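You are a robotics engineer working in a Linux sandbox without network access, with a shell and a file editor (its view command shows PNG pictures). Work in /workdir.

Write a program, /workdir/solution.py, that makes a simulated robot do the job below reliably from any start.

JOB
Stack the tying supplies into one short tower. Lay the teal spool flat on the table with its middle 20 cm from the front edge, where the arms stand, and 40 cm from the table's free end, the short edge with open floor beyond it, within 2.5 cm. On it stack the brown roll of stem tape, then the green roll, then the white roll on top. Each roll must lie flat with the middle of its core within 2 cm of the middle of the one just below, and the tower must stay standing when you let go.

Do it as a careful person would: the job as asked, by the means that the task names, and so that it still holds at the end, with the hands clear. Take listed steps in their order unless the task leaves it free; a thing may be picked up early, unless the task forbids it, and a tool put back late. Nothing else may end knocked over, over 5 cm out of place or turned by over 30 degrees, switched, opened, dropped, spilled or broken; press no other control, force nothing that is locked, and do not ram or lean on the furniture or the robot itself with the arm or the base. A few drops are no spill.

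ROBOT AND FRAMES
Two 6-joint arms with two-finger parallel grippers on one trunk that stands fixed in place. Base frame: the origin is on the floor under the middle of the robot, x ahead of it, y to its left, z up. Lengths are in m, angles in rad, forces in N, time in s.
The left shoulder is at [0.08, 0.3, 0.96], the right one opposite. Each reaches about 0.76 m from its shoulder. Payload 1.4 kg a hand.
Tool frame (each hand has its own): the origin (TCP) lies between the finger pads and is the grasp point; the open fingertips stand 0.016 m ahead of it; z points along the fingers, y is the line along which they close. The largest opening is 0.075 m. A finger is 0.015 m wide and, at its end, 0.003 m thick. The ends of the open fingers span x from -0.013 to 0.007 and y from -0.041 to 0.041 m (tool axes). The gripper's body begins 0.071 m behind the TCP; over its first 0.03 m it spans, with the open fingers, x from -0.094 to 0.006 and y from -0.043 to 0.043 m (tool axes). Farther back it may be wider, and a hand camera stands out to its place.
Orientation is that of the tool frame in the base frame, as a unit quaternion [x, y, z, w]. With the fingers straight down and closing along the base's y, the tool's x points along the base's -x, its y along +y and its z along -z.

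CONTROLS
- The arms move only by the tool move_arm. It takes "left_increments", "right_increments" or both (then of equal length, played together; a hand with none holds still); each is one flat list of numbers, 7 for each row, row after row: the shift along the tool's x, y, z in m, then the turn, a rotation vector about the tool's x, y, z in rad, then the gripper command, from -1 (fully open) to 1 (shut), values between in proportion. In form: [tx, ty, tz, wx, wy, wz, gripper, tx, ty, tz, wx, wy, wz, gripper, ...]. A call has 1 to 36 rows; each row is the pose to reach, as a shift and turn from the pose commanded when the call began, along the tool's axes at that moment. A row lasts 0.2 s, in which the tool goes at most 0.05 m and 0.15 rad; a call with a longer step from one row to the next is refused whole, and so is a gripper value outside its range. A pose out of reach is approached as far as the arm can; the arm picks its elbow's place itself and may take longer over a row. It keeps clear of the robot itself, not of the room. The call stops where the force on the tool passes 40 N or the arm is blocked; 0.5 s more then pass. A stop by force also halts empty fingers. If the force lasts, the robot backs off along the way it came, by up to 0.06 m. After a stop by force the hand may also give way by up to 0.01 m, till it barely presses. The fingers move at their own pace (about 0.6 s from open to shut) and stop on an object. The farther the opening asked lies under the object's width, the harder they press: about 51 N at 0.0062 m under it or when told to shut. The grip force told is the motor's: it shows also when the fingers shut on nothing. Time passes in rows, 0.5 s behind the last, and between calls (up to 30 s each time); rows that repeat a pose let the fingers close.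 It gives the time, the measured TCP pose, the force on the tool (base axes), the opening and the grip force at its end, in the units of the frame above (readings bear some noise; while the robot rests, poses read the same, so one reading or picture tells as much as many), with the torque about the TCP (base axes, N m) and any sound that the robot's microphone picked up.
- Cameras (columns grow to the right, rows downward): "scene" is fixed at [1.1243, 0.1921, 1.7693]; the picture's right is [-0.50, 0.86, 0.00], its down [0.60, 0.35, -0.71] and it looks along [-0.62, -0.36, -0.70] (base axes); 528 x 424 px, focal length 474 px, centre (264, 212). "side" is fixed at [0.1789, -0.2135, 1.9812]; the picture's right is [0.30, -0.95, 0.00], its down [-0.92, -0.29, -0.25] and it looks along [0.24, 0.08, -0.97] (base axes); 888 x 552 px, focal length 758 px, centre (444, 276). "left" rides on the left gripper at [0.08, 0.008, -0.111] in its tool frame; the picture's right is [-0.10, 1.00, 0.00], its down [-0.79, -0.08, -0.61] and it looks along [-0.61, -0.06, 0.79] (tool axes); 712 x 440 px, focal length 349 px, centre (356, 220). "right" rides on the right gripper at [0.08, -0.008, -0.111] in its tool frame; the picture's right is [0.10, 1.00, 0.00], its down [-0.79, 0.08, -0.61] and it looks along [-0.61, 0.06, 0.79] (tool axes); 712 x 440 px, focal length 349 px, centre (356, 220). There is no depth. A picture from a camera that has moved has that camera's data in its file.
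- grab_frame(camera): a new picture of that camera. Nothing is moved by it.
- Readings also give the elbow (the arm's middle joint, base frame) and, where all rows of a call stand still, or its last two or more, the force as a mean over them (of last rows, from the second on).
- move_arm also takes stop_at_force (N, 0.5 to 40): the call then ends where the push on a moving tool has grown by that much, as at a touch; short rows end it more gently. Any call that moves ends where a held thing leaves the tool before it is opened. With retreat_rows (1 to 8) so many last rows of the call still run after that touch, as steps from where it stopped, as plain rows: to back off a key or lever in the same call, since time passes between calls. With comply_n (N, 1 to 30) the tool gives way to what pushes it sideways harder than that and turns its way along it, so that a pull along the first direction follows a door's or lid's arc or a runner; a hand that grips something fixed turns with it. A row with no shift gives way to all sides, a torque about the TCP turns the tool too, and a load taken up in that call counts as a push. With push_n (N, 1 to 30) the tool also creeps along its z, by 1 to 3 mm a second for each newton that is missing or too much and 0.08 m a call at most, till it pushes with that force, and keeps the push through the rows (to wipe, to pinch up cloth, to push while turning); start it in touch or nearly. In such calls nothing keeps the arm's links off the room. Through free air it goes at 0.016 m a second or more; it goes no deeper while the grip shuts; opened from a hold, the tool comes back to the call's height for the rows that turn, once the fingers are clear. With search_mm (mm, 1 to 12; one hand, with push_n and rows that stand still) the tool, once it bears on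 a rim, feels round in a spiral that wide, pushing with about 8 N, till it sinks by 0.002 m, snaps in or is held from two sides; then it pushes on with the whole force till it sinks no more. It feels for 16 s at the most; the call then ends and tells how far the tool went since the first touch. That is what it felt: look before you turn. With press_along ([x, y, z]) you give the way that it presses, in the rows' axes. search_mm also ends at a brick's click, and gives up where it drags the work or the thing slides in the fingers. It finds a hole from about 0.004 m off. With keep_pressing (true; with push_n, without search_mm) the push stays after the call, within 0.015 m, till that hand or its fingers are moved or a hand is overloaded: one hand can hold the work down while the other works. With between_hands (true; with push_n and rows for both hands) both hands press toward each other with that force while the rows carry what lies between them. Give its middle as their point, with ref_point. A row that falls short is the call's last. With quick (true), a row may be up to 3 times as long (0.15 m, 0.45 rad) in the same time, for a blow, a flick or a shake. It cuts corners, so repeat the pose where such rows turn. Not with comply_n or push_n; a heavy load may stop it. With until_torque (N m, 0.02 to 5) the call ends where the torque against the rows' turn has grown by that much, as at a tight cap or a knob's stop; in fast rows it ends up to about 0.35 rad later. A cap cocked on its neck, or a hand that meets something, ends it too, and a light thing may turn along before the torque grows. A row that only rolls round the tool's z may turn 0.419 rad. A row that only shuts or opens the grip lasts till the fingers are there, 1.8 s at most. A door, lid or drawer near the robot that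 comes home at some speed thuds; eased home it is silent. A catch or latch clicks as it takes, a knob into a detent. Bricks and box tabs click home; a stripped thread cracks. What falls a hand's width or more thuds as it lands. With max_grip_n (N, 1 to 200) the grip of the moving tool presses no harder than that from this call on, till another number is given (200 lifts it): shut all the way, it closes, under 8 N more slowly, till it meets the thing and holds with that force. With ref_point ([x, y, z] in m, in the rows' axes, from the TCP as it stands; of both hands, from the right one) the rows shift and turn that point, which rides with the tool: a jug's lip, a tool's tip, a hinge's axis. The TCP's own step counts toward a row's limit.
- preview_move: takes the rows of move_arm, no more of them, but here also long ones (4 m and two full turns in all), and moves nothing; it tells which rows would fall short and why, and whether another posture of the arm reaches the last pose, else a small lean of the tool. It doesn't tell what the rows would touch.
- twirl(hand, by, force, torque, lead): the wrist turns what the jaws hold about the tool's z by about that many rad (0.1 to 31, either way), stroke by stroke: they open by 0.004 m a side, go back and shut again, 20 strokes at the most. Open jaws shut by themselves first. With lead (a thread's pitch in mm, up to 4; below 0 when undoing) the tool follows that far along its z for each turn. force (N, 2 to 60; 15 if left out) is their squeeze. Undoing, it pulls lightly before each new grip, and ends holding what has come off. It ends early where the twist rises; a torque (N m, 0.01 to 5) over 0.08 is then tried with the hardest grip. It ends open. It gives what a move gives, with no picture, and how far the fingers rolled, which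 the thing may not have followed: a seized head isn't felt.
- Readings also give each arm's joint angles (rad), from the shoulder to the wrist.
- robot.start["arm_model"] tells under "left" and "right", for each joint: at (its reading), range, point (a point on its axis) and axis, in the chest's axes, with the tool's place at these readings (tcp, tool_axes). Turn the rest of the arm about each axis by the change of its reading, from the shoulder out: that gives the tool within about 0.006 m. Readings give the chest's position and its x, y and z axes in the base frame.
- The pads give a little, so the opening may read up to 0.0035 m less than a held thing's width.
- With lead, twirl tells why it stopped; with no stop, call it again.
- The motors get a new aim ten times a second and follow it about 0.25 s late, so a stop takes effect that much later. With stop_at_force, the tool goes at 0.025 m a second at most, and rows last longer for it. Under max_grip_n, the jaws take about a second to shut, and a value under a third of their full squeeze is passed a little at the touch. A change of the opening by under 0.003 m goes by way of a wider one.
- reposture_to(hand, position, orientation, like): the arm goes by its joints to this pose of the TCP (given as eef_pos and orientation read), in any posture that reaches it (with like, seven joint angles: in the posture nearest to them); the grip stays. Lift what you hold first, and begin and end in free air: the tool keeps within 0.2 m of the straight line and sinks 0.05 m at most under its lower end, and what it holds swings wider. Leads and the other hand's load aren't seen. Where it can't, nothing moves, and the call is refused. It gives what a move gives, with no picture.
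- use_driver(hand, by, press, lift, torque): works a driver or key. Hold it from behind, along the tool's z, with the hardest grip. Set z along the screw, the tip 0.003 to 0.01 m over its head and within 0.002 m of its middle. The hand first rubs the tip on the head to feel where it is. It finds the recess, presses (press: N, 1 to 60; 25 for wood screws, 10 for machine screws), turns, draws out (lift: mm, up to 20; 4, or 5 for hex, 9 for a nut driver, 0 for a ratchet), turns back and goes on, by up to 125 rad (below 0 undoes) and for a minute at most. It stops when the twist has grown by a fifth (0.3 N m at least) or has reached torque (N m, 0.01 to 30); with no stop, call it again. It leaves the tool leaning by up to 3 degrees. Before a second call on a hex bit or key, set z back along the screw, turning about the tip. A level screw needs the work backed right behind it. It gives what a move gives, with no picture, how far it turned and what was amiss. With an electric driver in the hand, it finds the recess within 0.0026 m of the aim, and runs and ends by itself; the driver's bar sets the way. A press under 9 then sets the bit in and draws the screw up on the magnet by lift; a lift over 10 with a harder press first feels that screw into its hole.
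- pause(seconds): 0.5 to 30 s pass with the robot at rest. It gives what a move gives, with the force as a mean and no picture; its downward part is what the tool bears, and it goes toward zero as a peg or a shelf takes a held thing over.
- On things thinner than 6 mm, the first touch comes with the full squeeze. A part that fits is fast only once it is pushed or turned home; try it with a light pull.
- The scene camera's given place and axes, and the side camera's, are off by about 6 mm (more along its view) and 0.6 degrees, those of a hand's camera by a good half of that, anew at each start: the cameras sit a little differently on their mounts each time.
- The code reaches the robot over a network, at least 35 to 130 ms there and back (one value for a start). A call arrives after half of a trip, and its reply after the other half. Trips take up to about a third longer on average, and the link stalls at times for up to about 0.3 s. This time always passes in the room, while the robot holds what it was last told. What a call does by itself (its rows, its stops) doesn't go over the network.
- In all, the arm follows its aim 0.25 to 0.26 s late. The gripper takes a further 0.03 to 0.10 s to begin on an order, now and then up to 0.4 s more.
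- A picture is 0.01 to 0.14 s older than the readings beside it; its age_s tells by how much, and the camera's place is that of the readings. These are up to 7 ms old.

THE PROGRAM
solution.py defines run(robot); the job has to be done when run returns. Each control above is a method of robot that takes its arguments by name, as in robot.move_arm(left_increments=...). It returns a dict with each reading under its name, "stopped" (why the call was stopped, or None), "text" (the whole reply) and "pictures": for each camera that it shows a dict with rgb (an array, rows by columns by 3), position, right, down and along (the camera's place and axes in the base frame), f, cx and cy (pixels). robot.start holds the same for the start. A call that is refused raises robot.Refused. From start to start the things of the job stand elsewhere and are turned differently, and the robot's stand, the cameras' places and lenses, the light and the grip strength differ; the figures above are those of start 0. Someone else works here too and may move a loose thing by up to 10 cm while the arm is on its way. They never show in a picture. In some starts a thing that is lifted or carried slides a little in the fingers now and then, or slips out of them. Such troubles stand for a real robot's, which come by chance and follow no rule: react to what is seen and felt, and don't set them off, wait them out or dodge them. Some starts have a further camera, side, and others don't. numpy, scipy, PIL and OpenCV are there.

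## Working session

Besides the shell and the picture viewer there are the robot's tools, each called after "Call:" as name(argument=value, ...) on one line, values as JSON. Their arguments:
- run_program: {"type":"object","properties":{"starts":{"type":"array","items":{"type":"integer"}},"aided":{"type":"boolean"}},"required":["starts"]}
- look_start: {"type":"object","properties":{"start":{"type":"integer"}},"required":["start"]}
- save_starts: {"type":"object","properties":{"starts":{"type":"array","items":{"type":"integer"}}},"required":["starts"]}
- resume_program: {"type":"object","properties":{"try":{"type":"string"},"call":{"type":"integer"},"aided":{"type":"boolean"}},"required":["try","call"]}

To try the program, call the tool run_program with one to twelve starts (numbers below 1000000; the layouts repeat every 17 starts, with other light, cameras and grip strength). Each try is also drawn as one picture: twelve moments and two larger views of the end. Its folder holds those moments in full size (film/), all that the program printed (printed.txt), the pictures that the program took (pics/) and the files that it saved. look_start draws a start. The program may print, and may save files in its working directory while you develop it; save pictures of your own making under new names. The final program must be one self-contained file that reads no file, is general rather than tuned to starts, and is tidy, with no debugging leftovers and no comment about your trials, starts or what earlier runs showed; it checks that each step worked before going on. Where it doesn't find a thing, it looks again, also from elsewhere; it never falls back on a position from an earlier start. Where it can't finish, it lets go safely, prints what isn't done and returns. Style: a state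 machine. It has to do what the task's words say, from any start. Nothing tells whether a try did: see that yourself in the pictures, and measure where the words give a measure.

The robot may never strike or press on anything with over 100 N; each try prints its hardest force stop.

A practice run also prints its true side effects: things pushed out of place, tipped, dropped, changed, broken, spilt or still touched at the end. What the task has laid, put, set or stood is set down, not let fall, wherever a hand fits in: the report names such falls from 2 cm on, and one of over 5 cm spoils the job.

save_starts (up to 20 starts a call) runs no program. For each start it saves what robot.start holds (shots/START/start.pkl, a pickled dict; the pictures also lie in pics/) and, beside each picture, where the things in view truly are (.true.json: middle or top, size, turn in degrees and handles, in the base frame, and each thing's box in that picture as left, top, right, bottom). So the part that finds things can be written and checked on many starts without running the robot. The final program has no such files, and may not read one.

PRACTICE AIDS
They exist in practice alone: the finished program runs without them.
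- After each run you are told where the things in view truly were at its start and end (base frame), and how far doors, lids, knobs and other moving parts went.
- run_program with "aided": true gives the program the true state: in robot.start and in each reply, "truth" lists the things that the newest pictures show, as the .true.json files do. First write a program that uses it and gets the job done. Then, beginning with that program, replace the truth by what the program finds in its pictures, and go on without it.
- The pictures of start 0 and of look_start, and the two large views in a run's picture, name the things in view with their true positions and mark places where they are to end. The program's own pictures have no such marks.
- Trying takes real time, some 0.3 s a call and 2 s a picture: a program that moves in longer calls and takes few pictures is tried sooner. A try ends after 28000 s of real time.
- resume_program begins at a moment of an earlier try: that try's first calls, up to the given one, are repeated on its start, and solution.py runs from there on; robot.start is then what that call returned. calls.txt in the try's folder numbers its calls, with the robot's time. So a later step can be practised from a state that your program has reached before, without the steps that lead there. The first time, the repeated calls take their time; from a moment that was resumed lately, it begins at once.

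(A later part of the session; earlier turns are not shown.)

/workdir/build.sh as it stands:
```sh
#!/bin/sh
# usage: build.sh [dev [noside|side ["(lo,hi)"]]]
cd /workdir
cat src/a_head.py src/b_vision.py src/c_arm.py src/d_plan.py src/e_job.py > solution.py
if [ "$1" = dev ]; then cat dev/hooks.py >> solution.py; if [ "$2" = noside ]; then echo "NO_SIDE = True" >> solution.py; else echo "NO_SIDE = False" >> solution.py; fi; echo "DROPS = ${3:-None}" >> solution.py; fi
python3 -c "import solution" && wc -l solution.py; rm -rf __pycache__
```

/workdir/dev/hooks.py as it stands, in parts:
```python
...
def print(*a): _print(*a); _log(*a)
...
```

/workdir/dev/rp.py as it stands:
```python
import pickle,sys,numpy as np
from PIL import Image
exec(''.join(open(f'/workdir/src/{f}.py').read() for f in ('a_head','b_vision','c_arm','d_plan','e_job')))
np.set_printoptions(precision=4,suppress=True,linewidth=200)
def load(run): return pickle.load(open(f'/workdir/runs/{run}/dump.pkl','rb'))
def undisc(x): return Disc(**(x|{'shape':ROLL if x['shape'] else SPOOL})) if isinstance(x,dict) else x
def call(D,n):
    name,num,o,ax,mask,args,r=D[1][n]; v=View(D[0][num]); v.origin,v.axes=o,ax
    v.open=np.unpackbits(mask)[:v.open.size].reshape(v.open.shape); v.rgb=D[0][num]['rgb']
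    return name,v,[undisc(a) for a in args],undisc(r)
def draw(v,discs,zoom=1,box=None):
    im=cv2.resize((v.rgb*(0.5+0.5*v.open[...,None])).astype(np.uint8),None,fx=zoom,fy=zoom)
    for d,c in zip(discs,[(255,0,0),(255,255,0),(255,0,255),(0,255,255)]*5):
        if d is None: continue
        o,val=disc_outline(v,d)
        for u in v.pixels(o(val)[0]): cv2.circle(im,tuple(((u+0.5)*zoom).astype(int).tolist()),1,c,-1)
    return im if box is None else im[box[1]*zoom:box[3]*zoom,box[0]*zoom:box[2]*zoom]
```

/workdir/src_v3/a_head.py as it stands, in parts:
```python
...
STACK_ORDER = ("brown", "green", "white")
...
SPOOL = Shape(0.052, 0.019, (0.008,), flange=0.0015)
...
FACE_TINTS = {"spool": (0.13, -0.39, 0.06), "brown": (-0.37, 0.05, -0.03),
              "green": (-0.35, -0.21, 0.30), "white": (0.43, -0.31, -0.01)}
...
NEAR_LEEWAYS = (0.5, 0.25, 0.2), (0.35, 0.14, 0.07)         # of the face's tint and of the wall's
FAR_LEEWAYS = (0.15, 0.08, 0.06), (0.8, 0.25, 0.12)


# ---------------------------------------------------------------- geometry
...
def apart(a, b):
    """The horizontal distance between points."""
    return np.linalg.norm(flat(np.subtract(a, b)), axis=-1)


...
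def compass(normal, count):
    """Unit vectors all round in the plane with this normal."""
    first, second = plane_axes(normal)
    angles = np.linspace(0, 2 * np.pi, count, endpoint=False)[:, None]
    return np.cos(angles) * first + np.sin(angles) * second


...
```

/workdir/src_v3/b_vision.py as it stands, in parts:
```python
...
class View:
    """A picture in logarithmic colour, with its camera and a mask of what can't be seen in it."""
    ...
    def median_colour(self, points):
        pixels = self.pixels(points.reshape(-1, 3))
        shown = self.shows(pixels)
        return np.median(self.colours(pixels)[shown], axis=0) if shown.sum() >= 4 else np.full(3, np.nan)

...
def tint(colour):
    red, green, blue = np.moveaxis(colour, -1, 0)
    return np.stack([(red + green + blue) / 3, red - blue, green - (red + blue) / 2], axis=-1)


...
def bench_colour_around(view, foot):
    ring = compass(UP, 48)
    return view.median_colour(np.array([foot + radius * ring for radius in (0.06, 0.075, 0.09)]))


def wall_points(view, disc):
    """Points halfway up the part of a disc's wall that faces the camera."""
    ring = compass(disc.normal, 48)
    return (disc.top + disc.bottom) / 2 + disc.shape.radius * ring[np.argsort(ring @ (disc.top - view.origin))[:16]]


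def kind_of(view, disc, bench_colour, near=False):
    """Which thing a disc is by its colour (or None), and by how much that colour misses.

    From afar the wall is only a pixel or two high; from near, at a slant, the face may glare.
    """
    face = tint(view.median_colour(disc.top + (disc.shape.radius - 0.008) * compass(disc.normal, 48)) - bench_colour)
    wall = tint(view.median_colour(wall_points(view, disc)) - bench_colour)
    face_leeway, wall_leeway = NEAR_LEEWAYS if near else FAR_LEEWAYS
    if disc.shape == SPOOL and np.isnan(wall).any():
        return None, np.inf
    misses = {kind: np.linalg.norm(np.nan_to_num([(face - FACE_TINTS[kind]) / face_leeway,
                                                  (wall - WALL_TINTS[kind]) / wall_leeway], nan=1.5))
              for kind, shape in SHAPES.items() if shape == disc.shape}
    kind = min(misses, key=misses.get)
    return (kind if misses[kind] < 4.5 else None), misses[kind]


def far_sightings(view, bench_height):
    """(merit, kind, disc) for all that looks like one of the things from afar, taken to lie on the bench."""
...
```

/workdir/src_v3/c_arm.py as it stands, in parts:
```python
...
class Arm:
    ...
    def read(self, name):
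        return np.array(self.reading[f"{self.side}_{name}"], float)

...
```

Call:
run_program(starts=[312,313,314,315,316,4001,52007,731902,90210,999983])

```text
start 312: the program ran to its end; ended at 192 s after 156 calls; force stops 0; side effects: none; picture: runs/024_start312/film.png
truly, at the start (base frame, m): trim spool middle [0.506, 0.213, 0.91], turned -4.0 degrees; bouquet table top [0.73, 0.0, 0.9], turned -90.0 degrees; stem tape middle [0.501, -0.008, 0.906], turned -158.0 degrees; stem tape middle [0.545, 0.088, 0.906], turned 82.0 degrees; stem tape middle [0.589, -0.09, 0.906], turned -90.0 degrees; aspidistra leaf middle [0.556, -0.295, 0.909], turned -85.0 degrees; leaf shine spray middle [0.759, -0.18, 1.012], turned 110.0 degrees; leaf shine spray trigger middle [0.769, -0.209, 1.08], turned to -0.0 degrees (shut 0.0, open 20.0)
truly, at the end (base frame, m): trim spool middle [0.658, 0.052, 0.91], turned -16.0 degrees; bouquet table top [0.73, 0.0, 0.9], turned -90.0 degrees; stem tape middle [0.658, 0.051, 0.926], turned -146.0 degrees; stem tape middle [0.661, 0.05, 0.939], turned 80.0 degrees; stem tape middle [0.667, 0.047, 0.952], turned -77.0 degrees; aspidistra leaf middle [0.556, -0.295, 0.909], turned -85.0 degrees
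truly, parts that move: leaf shine spray trigger turns from 0 (shut) to 20 (open) degrees: -0 at the start, -0 to -0 on the way, -0 at the end
Setback in SLIDE: the spool isn't where it was
Done: the tower stands on its spot.

start 313: the program ran to its end; ended at 194 s after 156 calls; force stops 0; side effects: none; picture: runs/024_start313/film.png
truly, at the start (base frame, m): trim spool middle [0.47, 0.16, 0.91], turned -90.0 degrees; bouquet table top [0.63, -0.1, 0.9], turned -90.0 degrees; stem tape middle [0.451, -0.055, 0.906], turned 175.0 degrees; stem tape middle [0.452, 0.048, 0.906], turned 100.0 degrees; stem tape middle [0.52, -0.15, 0.906], turned -90.0 degrees; aspidistra leaf middle [0.487, -0.355, 0.909], turned -85.0 degrees; leaf shine spray middle [0.69, -0.24, 1.012], turned 110.0 degrees; leaf shine spray trigger middle [0.7, -0.269, 1.08], turned to -0.0 degrees (shut 0.0, open 20.0)
truly, at the end (base frame, m): trim spool middle [0.559, -0.048, 0.91], turned -99.0 degrees; bouquet table top [0.63, -0.1, 0.9], turned -90.0 degrees; stem tape middle [0.559, -0.049, 0.926], turned 169.0 degrees; stem tape middle [0.562, -0.048, 0.939], turned 85.0 degrees; stem tape middle [0.564, -0.049, 0.952], turned -82.0 degrees; aspidistra leaf middle [0.487, -0.355, 0.909], turned -85.0 degrees
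truly, parts that move: leaf shine spray trigger turns from 0 (shut) to 20 (open) degrees: -0 at the start, -0 to -0 on the way, -0 at the end
Setback in SLIDE: the spool isn't where it was
Done: the tower stands on its spot.

start 314: the program ran to its end; ended at 213 s after 181 calls; force stops 0; side effects: none; picture: runs/024_start314/film.png
truly, at the start (base frame, m): trim spool middle [0.489, 0.134, 0.91], turned -138.0 degrees; bouquet table top [0.63, -0.05, 0.9], turned -90.0 degrees; stem tape middle [0.463, -0.136, 0.906], turned -111.0 degrees; stem tape middle [0.429, -0.01, 0.906], turned 154.0 degrees; stem tape middle [0.553, -0.123, 0.906], turned 94.0 degrees; aspidistra leaf middle [0.487, -0.381, 0.909], turned -85.0 degrees; leaf shine spray middle [0.69, -0.266, 1.012], turned 110.0 degrees; leaf shine spray trigger middle [0.7, -0.295, 1.08], turned to -0.0 degrees (shut 0.0, open 20.0)
truly, at the end (base frame, m): trim spool middle [0.564, 0.0, 0.91], turned -150.0 degrees; bouquet table top [0.63, -0.05, 0.9], turned -90.0 degrees; stem tape middle [0.565, -0.002, 0.926], turned -102.0 degrees; stem tape middle [0.566, 0.0, 0.939], turned 146.0 degrees; stem tape middle [0.566, 0.003, 0.952], turned 105.0 degrees; aspidistra leaf middle [0.487, -0.381, 0.909], turned -85.0 degrees
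truly, parts that move: leaf shine spray trigger turns from 0 (shut) to 20 (open) degrees: -0 at the start, -0 to -0 on the way, -0 at the end
Setback in STACK: the right arm fell short: stopped in row 1 (right hand): the held thing left the tool; the commanded pose is now the measured one
Done: the tower stands on its spot.

start 315: the program ran to its end; ended at 187 s after 158 calls; force stops 0; side effects: none; picture: runs/024_start315/film.png
truly, at the start (base frame, m): trim spool middle [0.432, 0.09, 0.91], turned -178.0 degrees; bouquet table top [0.63, -0.1, 0.9], turned -90.0 degrees; stem tape middle [0.408, -0.144, 0.906], turned -4.0 degrees; stem tape middle [0.421, -0.045, 0.906], turned -117.0 degrees; stem tape middle [0.495, -0.152, 0.906], turned -82.0 degrees; aspidistra leaf middle [0.457, -0.395, 0.909], turned -85.0 degrees; leaf shine spray middle [0.661, -0.28, 1.012], turned 110.0 degrees; leaf shine spray trigger middle [0.671, -0.309, 1.08], turned to -0.0 degrees (shut 0.0, open 20.0)
truly, at the end (base frame, m): trim spool middle [0.561, -0.049, 0.91], turned 170.0 degrees; bouquet table top [0.63, -0.1, 0.9], turned -90.0 degrees; stem tape middle [0.563, -0.049, 0.926], turned -2.0 degrees; stem tape middle [0.563, -0.049, 0.939], turned -126.0 degrees; stem tape middle [0.566, -0.05, 0.952], turned -75.0 degrees; aspidistra leaf middle [0.457, -0.395, 0.909], turned -85.0 degrees; leaf shine spray trigger middle [0.671, -0.309, 1.08], turned to -0.0 degrees (shut 0.0, open 20.0); leaf shine spray middle [0.661, -0.28, 1.012], turned 110.0 degrees
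truly, parts that move: leaf shine spray trigger turns from 0 (shut) to 20 (open) degrees: -0 at the start, -0 to -0 on the way, -0 at the end
Setback in PICK: the white roll isn't where it was
Done: the tower stands on its spot.

start 316: the program ran to its end; ended at 193 s after 155 calls; force stops 0; side effects: none; picture: runs/024_start316/film.png
truly, at the start (base frame, m): trim spool middle [0.47, 0.148, 0.91], turned -90.0 degrees; bouquet table top [0.63, 0.0, 0.9], turned -90.0 degrees; stem tape middle [0.429, -0.085, 0.906], turned -68.0 degrees; stem tape middle [0.523, -0.048, 0.906], turned 177.0 degrees; stem tape middle [0.52, -0.162, 0.906], turned -90.0 degrees; aspidistra leaf middle [0.487, -0.367, 0.909], turned -85.0 degrees; leaf shine spray middle [0.69, -0.252, 1.012], turned 110.0 degrees; leaf shine spray trigger middle [0.7, -0.281, 1.08], turned to -0.0 degrees (shut 0.0, open 20.0)
truly, at the end (base frame, m): trim spool middle [0.561, 0.053, 0.91], turned -95.0 degrees; bouquet table top [0.63, 0.0, 0.9], turned -90.0 degrees; stem tape middle [0.562, 0.053, 0.926], turned -49.0 degrees; stem tape middle [0.563, 0.054, 0.939], turned -166.0 degrees; stem tape middle [0.567, 0.057, 0.952], turned -71.0 degrees; aspidistra leaf middle [0.487, -0.367, 0.909], turned -85.0 degrees
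truly, parts that move: leaf shine spray trigger turns from 0 (shut) to 20 (open) degrees: -0 at the start, -0 to -0 on the way, -0 at the end
Setback in PICK: the green roll isn't where it was
Done: the tower stands on its spot.

start 4001: the program ran to its end; ended at 194 s after 161 calls; force stops 0; side effects: none; picture: runs/024_start4001/film.png
truly, at the start (base frame, m): trim spool middle [0.506, 0.213, 0.91], turned -4.0 degrees; bouquet table top [0.73, 0.0, 0.9], turned -90.0 degrees; stem tape middle [0.501, -0.008, 0.906], turned -158.0 degrees; stem tape middle [0.545, 0.088, 0.906], turned 82.0 degrees; stem tape middle [0.589, -0.09, 0.906], turned -90.0 degrees; aspidistra leaf middle [0.556, -0.295, 0.909], turned -85.0 degrees; leaf shine spray middle [0.759, -0.18, 1.012], turned 110.0 degrees; leaf shine spray trigger middle [0.769, -0.209, 1.08], turned to -0.0 degrees (shut 0.0, open 20.0)
truly, at the end (base frame, m): trim spool middle [0.66, 0.048, 0.91], turned -15.0 degrees; bouquet table top [0.73, 0.0, 0.9], turned -90.0 degrees; stem tape middle [0.661, 0.044, 0.926], turned -144.0 degrees; stem tape middle [0.664, 0.039, 0.939], turned 81.0 degrees; stem tape middle [0.666, 0.039, 0.952], turned -77.0 degrees; aspidistra leaf middle [0.556, -0.295, 0.909], turned -85.0 degrees
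truly, parts that move: leaf shine spray trigger turns from 0 (shut) to 20 (open) degrees: -0 at the start, -0 to -0 on the way, -0 at the end
Setback in PICK: the brown roll isn't where it was
Done: the tower stands on its spot.

start 52007: the program ran to its end; ended at 169 s after 144 calls; force stops 0; side effects: none; picture: runs/024_start52007/film.png
truly, at the start (base frame, m): trim spool middle [0.449, 0.249, 0.91], turned 89.0 degrees; bouquet table top [0.63, 0.0, 0.9], turned -90.0 degrees; stem tape middle [0.428, 0.01, 0.906], turned 115.0 degrees; stem tape middle [0.417, 0.118, 0.906], turned 47.0 degrees; stem tape middle [0.52, -0.047, 0.906], turned -90.0 degrees; aspidistra leaf middle [0.487, -0.252, 0.909], turned -85.0 degrees; leaf shine spray middle [0.69, -0.137, 1.012], turned 110.0 degrees
truly, at the end (base frame, m): trim spool middle [0.561, 0.054, 0.91], turned 72.0 degrees; bouquet table top [0.63, 0.0, 0.9], turned -90.0 degrees; stem tape middle [0.563, 0.054, 0.926], turned 127.0 degrees; stem tape middle [0.563, 0.053, 0.939], turned 48.0 degrees; stem tape middle [0.566, 0.049, 0.952], turned -99.0 degrees; aspidistra leaf middle [0.487, -0.252, 0.909], turned -85.0 degrees
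truly, parts that move: leaf shine spray trigger turns from 0 (shut) to 20 (open) degrees: -0 at the start, -0 to -0 on the way, -0 at the end
Done: the tower stands on its spot.

start 731902: the program ran to its end; ended at 184 s after 151 calls; force stops 0; side effects: none; picture: runs/024_start731902/film.png
truly, at the start (base frame, m): trim spool middle [0.47, 0.157, 0.91], turned -90.0 degrees; bouquet table top [0.63, -0.1, 0.9], turned -90.0 degrees; stem tape middle [0.414, -0.04, 0.906], turned -144.0 degrees; stem tape middle [0.528, 0.048, 0.906], turned 95.0 degrees; stem tape middle [0.52, -0.153, 0.906], turned -90.0 degrees; aspidistra leaf middle [0.487, -0.358, 0.909], turned -85.0 degrees; leaf shine spray middle [0.69, -0.243, 1.012], turned 110.0 degrees; leaf shine spray trigger middle [0.7, -0.272, 1.08], turned to -0.0 degrees (shut 0.0, open 20.0)
truly, at the end (base frame, m): trim spool middle [0.561, -0.045, 0.91], turned -113.0 degrees; bouquet table top [0.63, -0.1, 0.9], turned -90.0 degrees; stem tape middle [0.564, -0.045, 0.926], turned -154.0 degrees; stem tape middle [0.563, -0.044, 0.939], turned 81.0 degrees; stem tape middle [0.565, -0.045, 0.952], turned -81.0 degrees; aspidistra leaf middle [0.487, -0.358, 0.909], turned -85.0 degrees
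truly, parts that move: leaf shine spray trigger turns from 0 (shut) to 20 (open) degrees: -0 at the start, -0 to -0 on the way, -0 at the end
Setback in PICK: the green roll isn't where it was
Done: the tower stands on its spot.

start 90210: the program ran to its end; ended at 176 s after 150 calls; force stops 0; side effects: none; picture: runs/024_start90210/film.png
truly, at the start (base frame, m): trim spool middle [0.489, 0.134, 0.91], turned -138.0 degrees; bouquet table top [0.63, -0.05, 0.9], turned -90.0 degrees; stem tape middle [0.463, -0.136, 0.906], turned -111.0 degrees; stem tape middle [0.429, -0.01, 0.906], turned 154.0 degrees; stem tape middle [0.553, -0.123, 0.906], turned 94.0 degrees; aspidistra leaf middle [0.487, -0.381, 0.909], turned -85.0 degrees; leaf shine spray middle [0.69, -0.266, 1.012], turned 110.0 degrees; leaf shine spray trigger middle [0.7, -0.295, 1.08], turned to -0.0 degrees (shut 0.0, open 20.0)
truly, at the end (base frame, m): trim spool middle [0.563, 0.008, 0.91], turned -148.0 degrees; bouquet table top [0.63, -0.05, 0.9], turned -90.0 degrees; stem tape middle [0.563, 0.008, 0.926], turned -103.0 degrees; stem tape middle [0.564, 0.009, 0.939], turned 159.0 degrees; stem tape middle [0.566, 0.01, 0.952], turned 106.0 degrees; aspidistra leaf middle [0.487, -0.381, 0.909], turned -85.0 degrees
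truly, parts that move: leaf shine spray trigger turns from 0 (shut) to 20 (open) degrees: -0 at the start, -0 to -0 on the way, -0 at the end
Done: the tower stands on its spot.

start 999983: the program ran to its end; ended at 174 s after 140 calls; force stops 0; side effects: none; picture: runs/024_start999983/film.png
truly, at the start (base frame, m): trim spool middle [0.432, 0.09, 0.91], turned -178.0 degrees; bouquet table top [0.63, -0.1, 0.9], turned -90.0 degrees; stem tape middle [0.408, -0.144, 0.906], turned -4.0 degrees; stem tape middle [0.421, -0.045, 0.906], turned -117.0 degrees; stem tape middle [0.495, -0.152, 0.906], turned -82.0 degrees; aspidistra leaf middle [0.457, -0.395, 0.909], turned -85.0 degrees; leaf shine spray middle [0.661, -0.28, 1.012], turned 110.0 degrees; leaf shine spray trigger middle [0.671, -0.309, 1.08], turned to -0.0 degrees (shut 0.0, open 20.0)
truly, at the end (base frame, m): trim spool middle [0.564, -0.048, 0.91], turned 176.0 degrees; bouquet table top [0.63, -0.1, 0.9], turned -90.0 degrees; stem tape middle [0.564, -0.046, 0.926], turned -1.0 degrees; stem tape middle [0.566, -0.046, 0.939], turned -125.0 degrees; stem tape middle [0.567, -0.045, 0.952], turned -74.0 degrees; aspidistra leaf middle [0.457, -0.395, 0.909], turned -85.0 degrees; leaf shine spray trigger middle [0.671, -0.309, 1.08], turned to -0.0 degrees (shut 0.0, open 20.0); leaf shine spray middle [0.661, -0.28, 1.012], turned 110.0 degrees
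truly, parts that move: leaf shine spray trigger turns from 0 (shut) to 20 (open) degrees: -0 at the start, -0 to -0 on the way, -0 at the end
Setback in SLIDE: the spool isn't where it was
Done: the tower stands on its spot.
```

```bash
cd /workdir && cat > dev/moved.py <<'EOF'
import sys,glob,json,re
exec(open('/workdir/dev/rp.py').read())
# for each try: the loose things' places in successive side pictures, and the calls between them
for run in sys.argv[1:]:
    calls={int(l.split()[0]):l.split()[3] for l in open(run+'/calls.txt') if l[0].isdigit()}
    print(run); last=None
    for f in sorted(glob.glob(run+'/pics/*_side.png')):
        n=int(f.split('/')[-1][:3])
        if n==0: continue
        p=json.load(open(f[:-3]+'json')); p['rgb']=np.array(Image.open(f).convert('RGB'))
        s={k:d.top[:2] for _,k,d in sorted(far_sightings(View(p),0.9),key=lambda x:x[0])}
        if last: print('  calls',last[0],'->',n,{k:int(1e3*np.linalg.norm(s[k]-last[1][k])) for k in s if k in last[1] and np.linalg.norm(s[k]-last[1][k])>0.004})
        last=n,s
EOF
cat runs/023_start308/pics/006_side.json | head -c 400; echo; python3 dev/moved.py runs/023_start{300,301,302,304,308,311}
```

```text
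{"position": [0.2946, -0.0153, 2.0155], "right": [0.1141, -0.9935, 0.0], "down": [-0.9813, -0.1127, -0.1558], "along": [0.1548, 0.0178, -0.9878], "f": 706.0, "cx": 444.0, "cy": 276.0, "age_s": 0.029}
runs/023_start300
  calls 2 -> 50 {'spool': 203}
  calls 50 -> 88 {'brown': 154}
  calls 88 -> 129 {'green': 112}
  calls 129 -> 140 {'white': 71}
  calls 140 -> 176 {'white': 171}
runs/023_start301
  calls 6 -> 21 {'spool': 70}
  calls 21 -> 57 {'spool': 71}
  calls 57 -> 101 {'brown': 195}
  calls 101 -> 140 {'green': 134}
  calls 140 -> 179 {}
runs/023_start302
  calls 6 -> 21 {'spool': 98}
  calls 21 -> 63 {'spool': 143}
  calls 63 -> 104 {'brown': 133}
  calls 104 -> 140 {'green': 140}
  calls 140 -> 172 {'white': 149}
runs/023_start304
  calls 6 -> 48 {'spool': 195}
  calls 48 -> 60 {'brown': 60}
  calls 60 -> 98 {'brown': 199}
  calls 98 -> 135 {'green': 147}
  calls 135 -> 172 {'white': 118}
runs/023_start308
  calls 6 -> 46 {'spool': 85}
  calls 46 -> 58 {'brown': 64}
  calls 58 -> 97 {'brown': 232}
  calls 97 -> 135 {'green': 135}
  calls 135 -> 170 {'white': 131}
runs/023_start311
  calls 6 -> 15 {'spool': 88}
  calls 15 -> 52 {'spool': 98}
  calls 52 -> 93 {'brown': 178}
  calls 93 -> 132 {'green': 111}
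  calls 132 -> 169 {'white': 112, 'spool': 247}
```

```bash
cd /workdir && cmp solution.py runs/024_start312/solution.py && cmp solution.py runs/023_start300/solution.py && echo "same file" && python3 dev/moved.py runs/024_start{312,313,314,315,316,4001,731902,999983}
```

```text
same file
runs/024_start312
  calls 6 -> 21 {'spool': 83}
  calls 21 -> 61 {'spool': 168}
  calls 61 -> 103 {'brown': 169}
  calls 103 -> 140 {'green': 117}
  calls 140 -> 180 {'white': 164}
runs/024_start313
  calls 6 -> 21 {'spool': 89}
  calls 21 -> 64 {'spool': 153}
  calls 64 -> 101 {'brown': 114}
  calls 101 -> 141 {'green': 151}
  calls 141 -> 180 {'white': 120}
runs/024_start314
  calls 6 -> 45 {'spool': 153}
  calls 45 -> 89 {'brown': 172}
  calls 89 -> 127 {'spool': 305, 'green': 101}
  calls 127 -> 169 {'spool': 305, 'green': 35}
  calls 169 -> 206 {'white': 134}
runs/024_start315
  calls 6 -> 50 {'spool': 190}
  calls 50 -> 90 {'brown': 186}
  calls 90 -> 132 {'green': 139}
  calls 132 -> 143 {'white': 96}
  calls 143 -> 182 {'white': 135, 'spool': 261}
runs/024_start316
  calls 6 -> 46 {'spool': 132}
  calls 46 -> 89 {'brown': 193}
  calls 89 -> 101 {'green': 60}
  calls 101 -> 143 {'green': 132}
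  calls 143 -> 180 {'white': 218}
runs/024_start4001
  calls 6 -> 12 {}
  calls 12 -> 59 {'spool': 224}
  calls 59 -> 67 {'brown': 30}
  calls 67 -> 110 {'brown': 170}
  calls 110 -> 148 {'green': 140}
  calls 148 -> 185 {'white': 154}
runs/024_start731902
  calls 6 -> 53 {'spool': 222}
  calls 53 -> 91 {'brown': 148}
  calls 91 -> 102 {'green': 62}
  calls 102 -> 137 {'green': 117}
  calls 137 -> 174 {}
runs/024_start999983
  calls 6 -> 15 {'spool': 80}
  calls 15 -> 47 {'spool': 125}
  calls 47 -> 86 {'brown': 184}
  calls 86 -> 124 {'green': 144}
  calls 124 -> 162 {'white': 131}
```

```bash
cd /workdir && cat > dev/farcheck.py <<'EOF'
import sys,glob,json
exec(open('/workdir/dev/rp.py').read())
# all far sightings of the spool in each try's last fixed-camera pictures
for run in sys.argv[1:]:
    for cam in ('side','scene'):
        f=sorted(glob.glob(f'{run}/pics/*_{cam}.png'))[-1]
        p=json.load(open(f[:-3]+'json')); p['rgb']=np.array(Image.open(f).convert('RGB'))
        s=[(round(float(m),2),d.top[:2].round(3).tolist(),'reach %.2f'%min(apart(d.top,(0.08,y,0)) for y in (0.3,-0.3))) for m,k,d in far_sightings(View(p),0.9) if k=='spool']
        print(run[5:],cam,sorted(s,reverse=True))
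EOF
python3 dev/farcheck.py runs/023_start* runs/024_start*
```

```text
023_start300 side [(0.46, [0.508, -0.004], 'reach 0.52')]
023_start300 scene [(0.48, [0.513, 0.003], 'reach 0.52'), (0.18, [0.388, -0.203], 'reach 0.32')]
023_start301 side [(0.37, [0.575, 0.045], 'reach 0.56'), (-0.02, [0.822, -0.157], 'reach 0.76')]
023_start301 scene [(0.37, [0.569, 0.052], 'reach 0.55')]
023_start302 side [(0.44, [0.547, 0.056], 'reach 0.53')]
023_start302 scene [(0.45, [0.565, 0.051], 'reach 0.55')]
023_start303 side [(0.54, [0.756, -0.095], 'reach 0.71'), (0.49, [0.5, 0.006], 'reach 0.51')]
023_start303 scene [(0.38, [0.511, 0.008], 'reach 0.52')]
023_start304 side [(0.53, [0.553, -0.047], 'reach 0.54')]
023_start304 scene [(0.46, [0.568, -0.039], 'reach 0.55')]
023_start305 side [(0.49, [0.808, -0.158], 'reach 0.74'), (0.44, [0.551, -0.049], 'reach 0.53')]
023_start305 scene [(0.42, [0.552, -0.048], 'reach 0.54')]
023_start306 side [(0.6, [0.558, -0.049], 'reach 0.54')]
023_start306 scene [(0.32, [0.555, -0.057], 'reach 0.53'), (0.18, [0.557, -0.075], 'reach 0.53')]
023_start307 side [(0.43, [0.569, -0.053], 'reach 0.55'), (0.41, [0.827, -0.153], 'reach 0.76')]
023_start307 scene [(0.4, [0.563, -0.044], 'reach 0.55')]
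023_start308 side [(0.53, [0.555, 0.046], 'reach 0.54')]
023_start308 scene [(0.3, [0.569, 0.035], 'reach 0.56')]
023_start309 side [(0.49, [0.569, 0.005], 'reach 0.57'), (0.01, [0.815, -0.104], 'reach 0.76')]
023_start309 scene [(0.58, [0.569, -0.003], 'reach 0.57')]
023_start310 side [(0.63, [0.559, 0.052], 'reach 0.54'), (0.38, [0.811, -0.051], 'reach 0.77'), (0.1, [0.56, 0.068], 'reach 0.53')]
023_start310 scene [(0.46, [0.556, 0.061], 'reach 0.53')]
023_start311 side [(0.6, [0.77, -0.189], 'reach 0.70'), (0.54, [0.564, -0.052], 'reach 0.54')]
023_start311 scene [(0.39, [0.578, -0.062], 'reach 0.55'), (0.1, [0.598, -0.057], 'reach 0.57')]
024_start312 side [(0.5, [0.662, 0.05], 'reach 0.63'), (0.43, [0.888, -0.092], 'reach 0.83'), (0.02, [0.667, 0.069], 'reach 0.63')]
024_start312 scene [(0.29, [0.661, 0.05], 'reach 0.63'), (0.12, [0.672, 0.055], 'reach 0.64')]
024_start313 side [(0.54, [0.557, -0.041], 'reach 0.54'), (-0.03, [0.695, -0.233], 'reach 0.62')]
024_start313 scene [(0.4, [0.558, -0.051], 'reach 0.54')]
024_start314 side [(0.41, [0.563, -0.001], 'reach 0.57'), (0.38, [0.812, -0.177], 'reach 0.74')]
024_start314 scene [(0.41, [0.577, 0.007], 'reach 0.58')]
024_start315 side [(0.52, [0.783, -0.182], 'reach 0.71'), (0.44, [0.561, -0.043], 'reach 0.55')]
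024_start315 scene [(0.39, [0.563, -0.063], 'reach 0.54')]
024_start316 side [(0.51, [0.566, 0.053], 'reach 0.55')]
024_start316 scene [(0.49, [0.575, 0.062], 'reach 0.55')]
024_start4001 side [(0.41, [0.666, 0.046], 'reach 0.64')]
024_start4001 scene [(0.44, [0.669, 0.053], 'reach 0.64')]
024_start52007 side [(0.4, [0.558, 0.057], 'reach 0.54')]
024_start52007 scene [(0.36, [0.573, 0.074], 'reach 0.54')]
024_start731902 side [(0.64, [0.562, -0.04], 'reach 0.55'), (-0.01, [0.566, -0.024], 'reach 0.56')]
024_start731902 scene [(0.31, [0.557, -0.029], 'reach 0.55')]
024_start90210 side [(0.42, [0.565, 0.008], 'reach 0.57'), (0.41, [0.813, -0.174], 'reach 0.74')]
024_start90210 scene [(0.53, [0.571, 0.025], 'reach 0.56')]
024_start999983 side [(0.55, [0.565, -0.047], 'reach 0.55'), (0.43, [0.785, -0.189], 'reach 0.71')]
024_start999983 scene [(0.47, [0.584, -0.042], 'reach 0.57')]
```

```bash
cd /workdir && cat > dev/margin.py <<'EOF'
import sys,glob,json
from multiprocessing import Pool
exec(open('/workdir/dev/rp.py').read())
def one(f):
    p=json.load(open(f[:-3]+'json')); p['rgb']=np.array(Image.open(f).convert('RGB')); v=View(p)
    out=[]
    for m,k,d in far_sightings(v,0.9):
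        b=bench_colour_around(v,d.bottom)
        face=tint(v.median_colour(d.top+(d.shape.radius-0.008)*compass(d.normal,48))-b); wall=tint(v.median_colour(wall_points(v,d))-b)
        out.append((k,float(m),d.top[:2].copy(),float(min(apart(d.top,(0.08,y,0)) for y in (0.3,-0.3))),face,wall,d.quality))
    return f,out
if __name__=='__main__':
    fs=[]
    for run in sorted(glob.glob('runs/0*_start*')):
        if int(run[5:8])<14: continue
        for cam in ('side','scene'):
            c=[f for f in sorted(glob.glob(f'{run}/pics/*_{cam}.png')) if not f.split('/')[-1].startswith('000')]
            fs+=c[:1]
    with Pool(4) as P: R=P.map(one,fs)
    pickle.dump(R,open('/tmp/margin.pkl','wb'))
EOF
nproc; time python3 dev/margin.py; python3 - <<'EOF'
import pickle,numpy as np
np.set_printoptions(precision=2,suppress=True)
R=pickle.load(open('/tmp/margin.pkl','rb'))
for cam in ('side','scene'):
    rows=[]
    for f,out in R:
        if cam not in f.split('/')[-1]: continue
        sp=[o for o in out if o[0]=='spool']
        true=[o for o in sp if o[2][1]>0.05 and o[2][0]<0.6 and o[2][1]<0.3]
        false=[o for o in sp if not any(o is t for t in true)]
        t=max(true,key=lambda o:o[1]) if true else None; fa=max(false,key=lambda o:o[1]) if false else None
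        rows.append((f,t,fa))
    print(cam,len(rows),'true missing',sum(r[1] is None for r in rows),'true merit',np.percentile([r[1][1] for r in rows if r[1]],[0,5,50,100]),'false present',sum(r[2] is not None for r in rows))
    rr=sorted([r for r in rows if r[2]],key=lambda r:(r[1][1] if r[1] else -1)-r[2][1])[:10]
    for f,t,fa in rr: print('  ',f[5:-13],'true',t and (round(t[1],2),t[4],t[5]),'false',round(fa[1],2),fa[2],'reach %.2f'%fa[3],fa[4],fa[5])
EOF
```

```text
2
side 62 true missing 0 true merit [0.5  0.57 0.69 0.79] false present 30
   023_start305/pics true (0.59, array([ 0.14, -0.38,  0.05], dtype=float32), array([-0.39, -0.25,  0.04], dtype=float32)) false 0.5 [ 0.81 -0.16] reach 0.74 [ 0.5  -0.32 -0.02] [-0.03 -0.17 -0.06]
   024_start312/pics true (0.55, array([ 0.23, -0.31,  0.04], dtype=float32), array([-0.16, -0.19,  0.03], dtype=float32)) false 0.44 [ 0.89 -0.09] reach 0.83 [ 0.47 -0.35 -0.03] [ 0.07 -0.24 -0.04]
   018_start235/pics true (0.7, array([ 0.15, -0.39,  0.06], dtype=float32), array([-0.55, -0.33,  0.07], dtype=float32)) false 0.59 [ 0.76 -0.09] reach 0.71 [ 0.51 -0.35 -0.03] [ 0.   -0.16 -0.02]
   023_start310/pics true (0.52, array([ 0.15, -0.39,  0.07], dtype=float32), array([-0.36, -0.24,  0.05], dtype=float32)) false 0.4 [ 0.81 -0.05] reach 0.77 [ 0.51 -0.33 -0.03] [ 0.13 -0.22 -0.05]
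   023_start311/pics true (0.75, array([ 0.15, -0.39,  0.06], dtype=float32), array([-0.33, -0.28,  0.06], dtype=float32)) false 0.6 [ 0.77 -0.19] reach 0.70 [ 0.46 -0.34 -0.03] [ 0.11 -0.18 -0.03]
   015_start5/pics true (0.5, array([ 0.16, -0.4 ,  0.07], dtype=float32), array([-0.4 , -0.26,  0.05], dtype=float32)) false 0.34 [ 0.76 -0.2 ] reach 0.69 [ 0.49 -0.33 -0.03] [ 0.08 -0.24 -0.04]
   024_start314/pics true (0.6, array([ 0.14, -0.39,  0.07], dtype=float32), array([-0.47, -0.26,  0.05], dtype=float32)) false 0.4 [ 0.81 -0.18] reach 0.74 [ 0.52 -0.33 -0.03] [ 0.12 -0.26 -0.03]
   024_start315/pics true (0.71, array([ 0.17, -0.36,  0.06], dtype=float32), array([-0.47, -0.25,  0.05], dtype=float32)) false 0.51 [ 0.78 -0.18] reach 0.71 [ 0.49 -0.35 -0.04] [-0.06 -0.15 -0.09]
   023_start303/pics true (0.74, array([ 0.15, -0.39,  0.06], dtype=float32), array([-0.54, -0.31,  0.05], dtype=float32)) false 0.53 [ 0.76 -0.09] reach 0.71 [ 0.52 -0.33 -0.03] [ 0.07 -0.22 -0.03]
   024_start999983/pics true (0.65, array([ 0.23, -0.35,  0.05], dtype=float32), array([-0.26, -0.23,  0.04], dtype=float32)) false 0.44 [ 0.78 -0.19] reach 0.71 [ 0.53 -0.33 -0.03] [ 0.14 -0.23 -0.04]
scene 78 true missing 0 true merit [0.24 0.42 0.66 0.92] false present 3
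   023_start300/pics/ true (0.44, array([ 0.18, -0.34,  0.03], dtype=float32), array([-0.94, -0.51,  0.1 ], dtype=float32)) false 0.15 [ 0.39 -0.2 ] reach 0.32 [ 0.21 -0.3  -0.04] [-0.53 -0.54  0.06]
   016_start220/pics/ true (0.67, array([ 0.15, -0.38,  0.05], dtype=float32), array([-0.4 , -0.45,  0.05], dtype=float32)) false -0.02 [ 0.81 -0.14] reach 0.74 [ 0.43 -0.29 -0.03] [-0.29 -0.17 -0.07]
   024_start314/pics/ true (0.66, array([ 0.14, -0.36,  0.04], dtype=float32), array([-0.86, -0.56,  0.13], dtype=float32)) false -0.04 [ 0.36 -0.39] reach 0.29 [ 0.48 -0.22  0.03] [ 0.01 -0.04 -0.02]
real	1m9.360s
user	1m58.092s
sys	0m13.170s
```

```bash
cd /workdir && cat > dev/margin2.py <<'EOF'
import sys,glob,json
from multiprocessing import Pool
sys.path.insert(0,'dev')
from margin import one,pickle
if __name__=='__main__':
    fs=[]
    for run in sorted(glob.glob('runs/0*_start*')):
        if int(run[5:8])<14: continue
        for cam in ('side','scene'):
            c=[f for f in sorted(glob.glob(f'{run}/pics/*_{cam}.png')) if not f.split('/')[-1].startswith('000')]
            fs+=c[1:3]+c[-1:]
    with Pool(2) as P: R=P.map(one,sorted(set(fs)))
    pickle.dump(R,open('/tmp/margin2.pkl','wb'))
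EOF
time python3 dev/margin2.py; python3 - <<'EOF'
import pickle,numpy as np
exec(open('/workdir/dev/rp.py').read())
np.set_printoptions(precision=2,suppress=True)
R=pickle.load(open('/tmp/margin.pkl','rb'))+pickle.load(open('/tmp/margin2.pkl','rb'))
fl=np.array(FAR_LEEWAYS[0])
for cam in ('side','scene'):
    T,F=[],[]
    for f,out in R:
        if cam not in f.split('/')[-1]: continue
        sp=sorted([o for o in out if o[0]=='spool'],key=lambda o:-o[1])
        near=[o for o in sp if o[2][0]<0.72 and o[2][1]>-0.12]
        T+=[(f,o) for o in near[:1]]; F+=[(f,o) for o in sp if not any(o is n for n in near)]
    for name,S in (('true',T),('false',F)):
        fs=np.array([np.linalg.norm((o[4]-FACE_TINTS['spool'])/fl) for f,o in S]); fw=np.array([np.linalg.norm((o[4]-FACE_TINTS['white'])/fl) for f,o in S])
        print(cam,name,len(S),'face miss',np.percentile(fs,[0,5,50,95,99,100]),'nearer white',int((fw<fs).sum()))
        if name=='true':
            for i in np.argsort(-fs)[:4]: print('     ',S[i][0],S[i][1][2],S[i][1][4],'%.2f %.2f merit %.2f'%(fs[i],fw[i],S[i][1][1]))
        else:
            for i in np.argsort(fs)[:4]: print('     ',S[i][0],S[i][1][2],S[i][1][4],'%.2f %.2f merit %.2f'%(fs[i],fw[i],S[i][1][1]))
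# look-alikes of the rolls
for kind in STACK_ORDER:
    gaps=[]
    for f,out in R[:140]:
        s=sorted([o for o in out if o[0]==kind and o[3]<0.75],key=lambda o:-o[1])
        s=[s[0]]+[o for o in s[1:] if np.linalg.norm(o[2]-s[0][2])>0.03] if s else s
        if len(s)>1: gaps.append((round(s[0][1]-s[1][1],2),f[5:],s[0][2],s[1][2]))
    print(kind,len(gaps),sorted(gaps,key=lambda g:g[0])[:3])
EOF
```

```text
side true 248 face miss [0.12 0.19 0.53 1.45 1.71 1.81] nearer white 0
      runs/018_start235/pics/339_side.png [0.51 0.01] [-0.14 -0.38  0.06] 1.81 4.07 merit 0.49
      runs/017_start233/pics/274_side.png [0.57 0.05] [-0.13 -0.38  0.07] 1.76 4.06 merit 0.63
      runs/023_start310/pics/164_side.png [0.56 0.05] [-0.13 -0.39  0.07] 1.72 4.05 merit 0.63
      runs/018_start236/pics/364_side.png [ 0.56 -0.05] [-0.12 -0.35  0.06] 1.70 3.86 merit 0.44
side false 120 face miss [2.3  2.48 2.82 3.09 3.16 3.45] nearer white 113
      runs/015_start15/pics/163_side.png [ 0.69 -0.24] [-0.17 -0.3   0.07] 2.30 4.22 merit 0.08
      runs/015_start15/pics/012_side.png [ 0.69 -0.24] [-0.17 -0.3   0.07] 2.35 4.25 merit 0.08
      runs/015_start15/pics/048_side.png [ 0.69 -0.24] [-0.17 -0.29  0.07] 2.37 4.26 merit 0.05
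      runs/015_start15/pics/006_side.png [ 0.69 -0.24] [-0.18 -0.29  0.08] 2.45 4.31 merit 0.09
scene true 308 face miss [0.05 0.17 0.73 2.03 2.74 3.29] nearer white 3
      runs/016_start210/pics/013_scene.png [0.51 0.22] [ 0.08 -0.13  0.02] 3.29 3.24 merit 0.36
      runs/016_start210/pics/006_scene.png [0.51 0.22] [ 0.08 -0.13  0.02] 3.27 3.23 merit 0.35
      runs/016_start210/pics/178_scene.png [0.66 0.05] [-0.11 -0.19  0.03] 3.04 3.98 merit 0.26
      runs/022_start259/pics/007_scene.png [0.46 0.24] [ 0.09 -0.18  0.02] 2.75 2.83 merit 0.24
scene false 9 face miss [2.12 2.13 2.75 3.16 3.17 3.17] nearer white 9
      runs/023_start300/pics/051_scene.png [ 0.39 -0.2 ] [ 0.21 -0.3  -0.04] 2.12 1.57 merit 0.15
      runs/023_start300/pics/003_scene.png [ 0.39 -0.2 ] [ 0.21 -0.3  -0.04] 2.14 1.57 merit 0.15
      runs/023_start300/pics/177_scene.png [ 0.39 -0.2 ] [ 0.18 -0.28 -0.04] 2.22 1.78 merit 0.18
      runs/023_start300/pics/089_scene.png [ 0.39 -0.2 ] [ 0.2  -0.26 -0.04] 2.35 1.70 merit 0.11
brown 0 []
green 0 []
white 0 []
real	3m29.973s
user	5m54.071s
sys	0m38.494s
```

```bash
cd /workdir && cp solution.py dev/solution_run024.py && cp -r src src_v4 && python3 - <<'EOF'
import pickle,numpy as np
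R=pickle.load(open('/tmp/margin.pkl','rb'))+pickle.load(open('/tmp/margin2.pkl','rb'))
for cam in ('side','scene'):
    T,F=[],[]
    for f,out in R:
        if cam not in f.split('/')[-1]: continue
        sp=sorted([o for o in out if o[0]=='spool'],key=lambda o:-o[1])
        near=[o for o in sp if o[2][0]<0.72 and o[2][1]>-0.12]
        T+=near[:1]; F+=[o for o in sp if not any(o is n for n in near)]
    print(cam,'true lightness',np.percentile([o[4][0] for o in T],[0,50,99,100]).round(2),
          '| false with merit>0.2:',np.percentile([o[4][0] for o in F if o[1]>0.2] or [np.nan],[0,5,50,100]).round(2),
          '| best false left under 0.36:',round(max([o[1] for o in F if o[4][0]<0.36] or [np.nan]),2))

def sub(p,old,new):
    s=open(p).read(); assert s.count(old)==1,(p,old); open(p,'w').write(s.replace(old,new))
sub('src/a_head.py',"FAR_LEEWAYS = (0.15, 0.08, 0.06), (0.8, 0.25, 0.12)\n",
    "FAR_LEEWAYS = (0.15, 0.08, 0.06), (0.8, 0.25, 0.12)\nLIGHTEST_TEAL = 0.36                                        # from afar; a lighter face is that of a white spool\n")
sub('src/b_vision.py',"    if disc.shape == SPOOL and np.isnan(wall).any():\n",
    "    if disc.shape == SPOOL and (np.isnan(wall).any() or (not near and face[0] > LIGHTEST_TEAL)):\n")
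EOF
./build.sh && awk 'length>120{print FNR": "length}' solution.py; diff dev/solution_run024.py solution.py; python3 dev/farcheck.py runs/023_start{303,305,311} runs/024_start{312,315,999983}
```

```text
side true lightness [-0.14  0.15  0.25  0.26] | false with merit>0.2: [0.43 0.44 0.49 0.61] | best false left under 0.36: 0.09
scene true lightness [-0.21  0.14  0.21  0.24] | false with merit>0.2: [nan nan nan nan] | best false left under 0.36: 0.18
1471 solution.py
49a50
> LIGHTEST_TEAL = 0.36                                        # from afar; a lighter face is that of a white spool
353c354
<     if disc.shape == SPOOL and np.isnan(wall).any():
---
>     if disc.shape == SPOOL and (np.isnan(wall).any() or (not near and face[0] > LIGHTEST_TEAL)):
023_start303 side [(0.49, [0.5, 0.006], 'reach 0.51')]
023_start303 scene [(0.38, [0.511, 0.008], 'reach 0.52')]
023_start305 side [(0.44, [0.551, -0.049], 'reach 0.53')]
023_start305 scene [(0.42, [0.552, -0.048], 'reach 0.54')]
023_start311 side [(0.54, [0.564, -0.052], 'reach 0.54')]
023_start311 scene [(0.39, [0.578, -0.062], 'reach 0.55'), (0.1, [0.598, -0.057], 'reach 0.57')]
024_start312 side [(0.5, [0.662, 0.05], 'reach 0.63'), (0.02, [0.667, 0.069], 'reach 0.63')]
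024_start312 scene [(0.29, [0.661, 0.05], 'reach 0.63'), (0.12, [0.672, 0.055], 'reach 0.64')]
024_start315 side [(0.44, [0.561, -0.043], 'reach 0.55')]
024_start315 scene [(0.39, [0.563, -0.063], 'reach 0.54')]
024_start999983 side [(0.55, [0.565, -0.047], 'reach 0.55')]
024_start999983 scene [(0.47, [0.584, -0.042], 'reach 0.57')]
```

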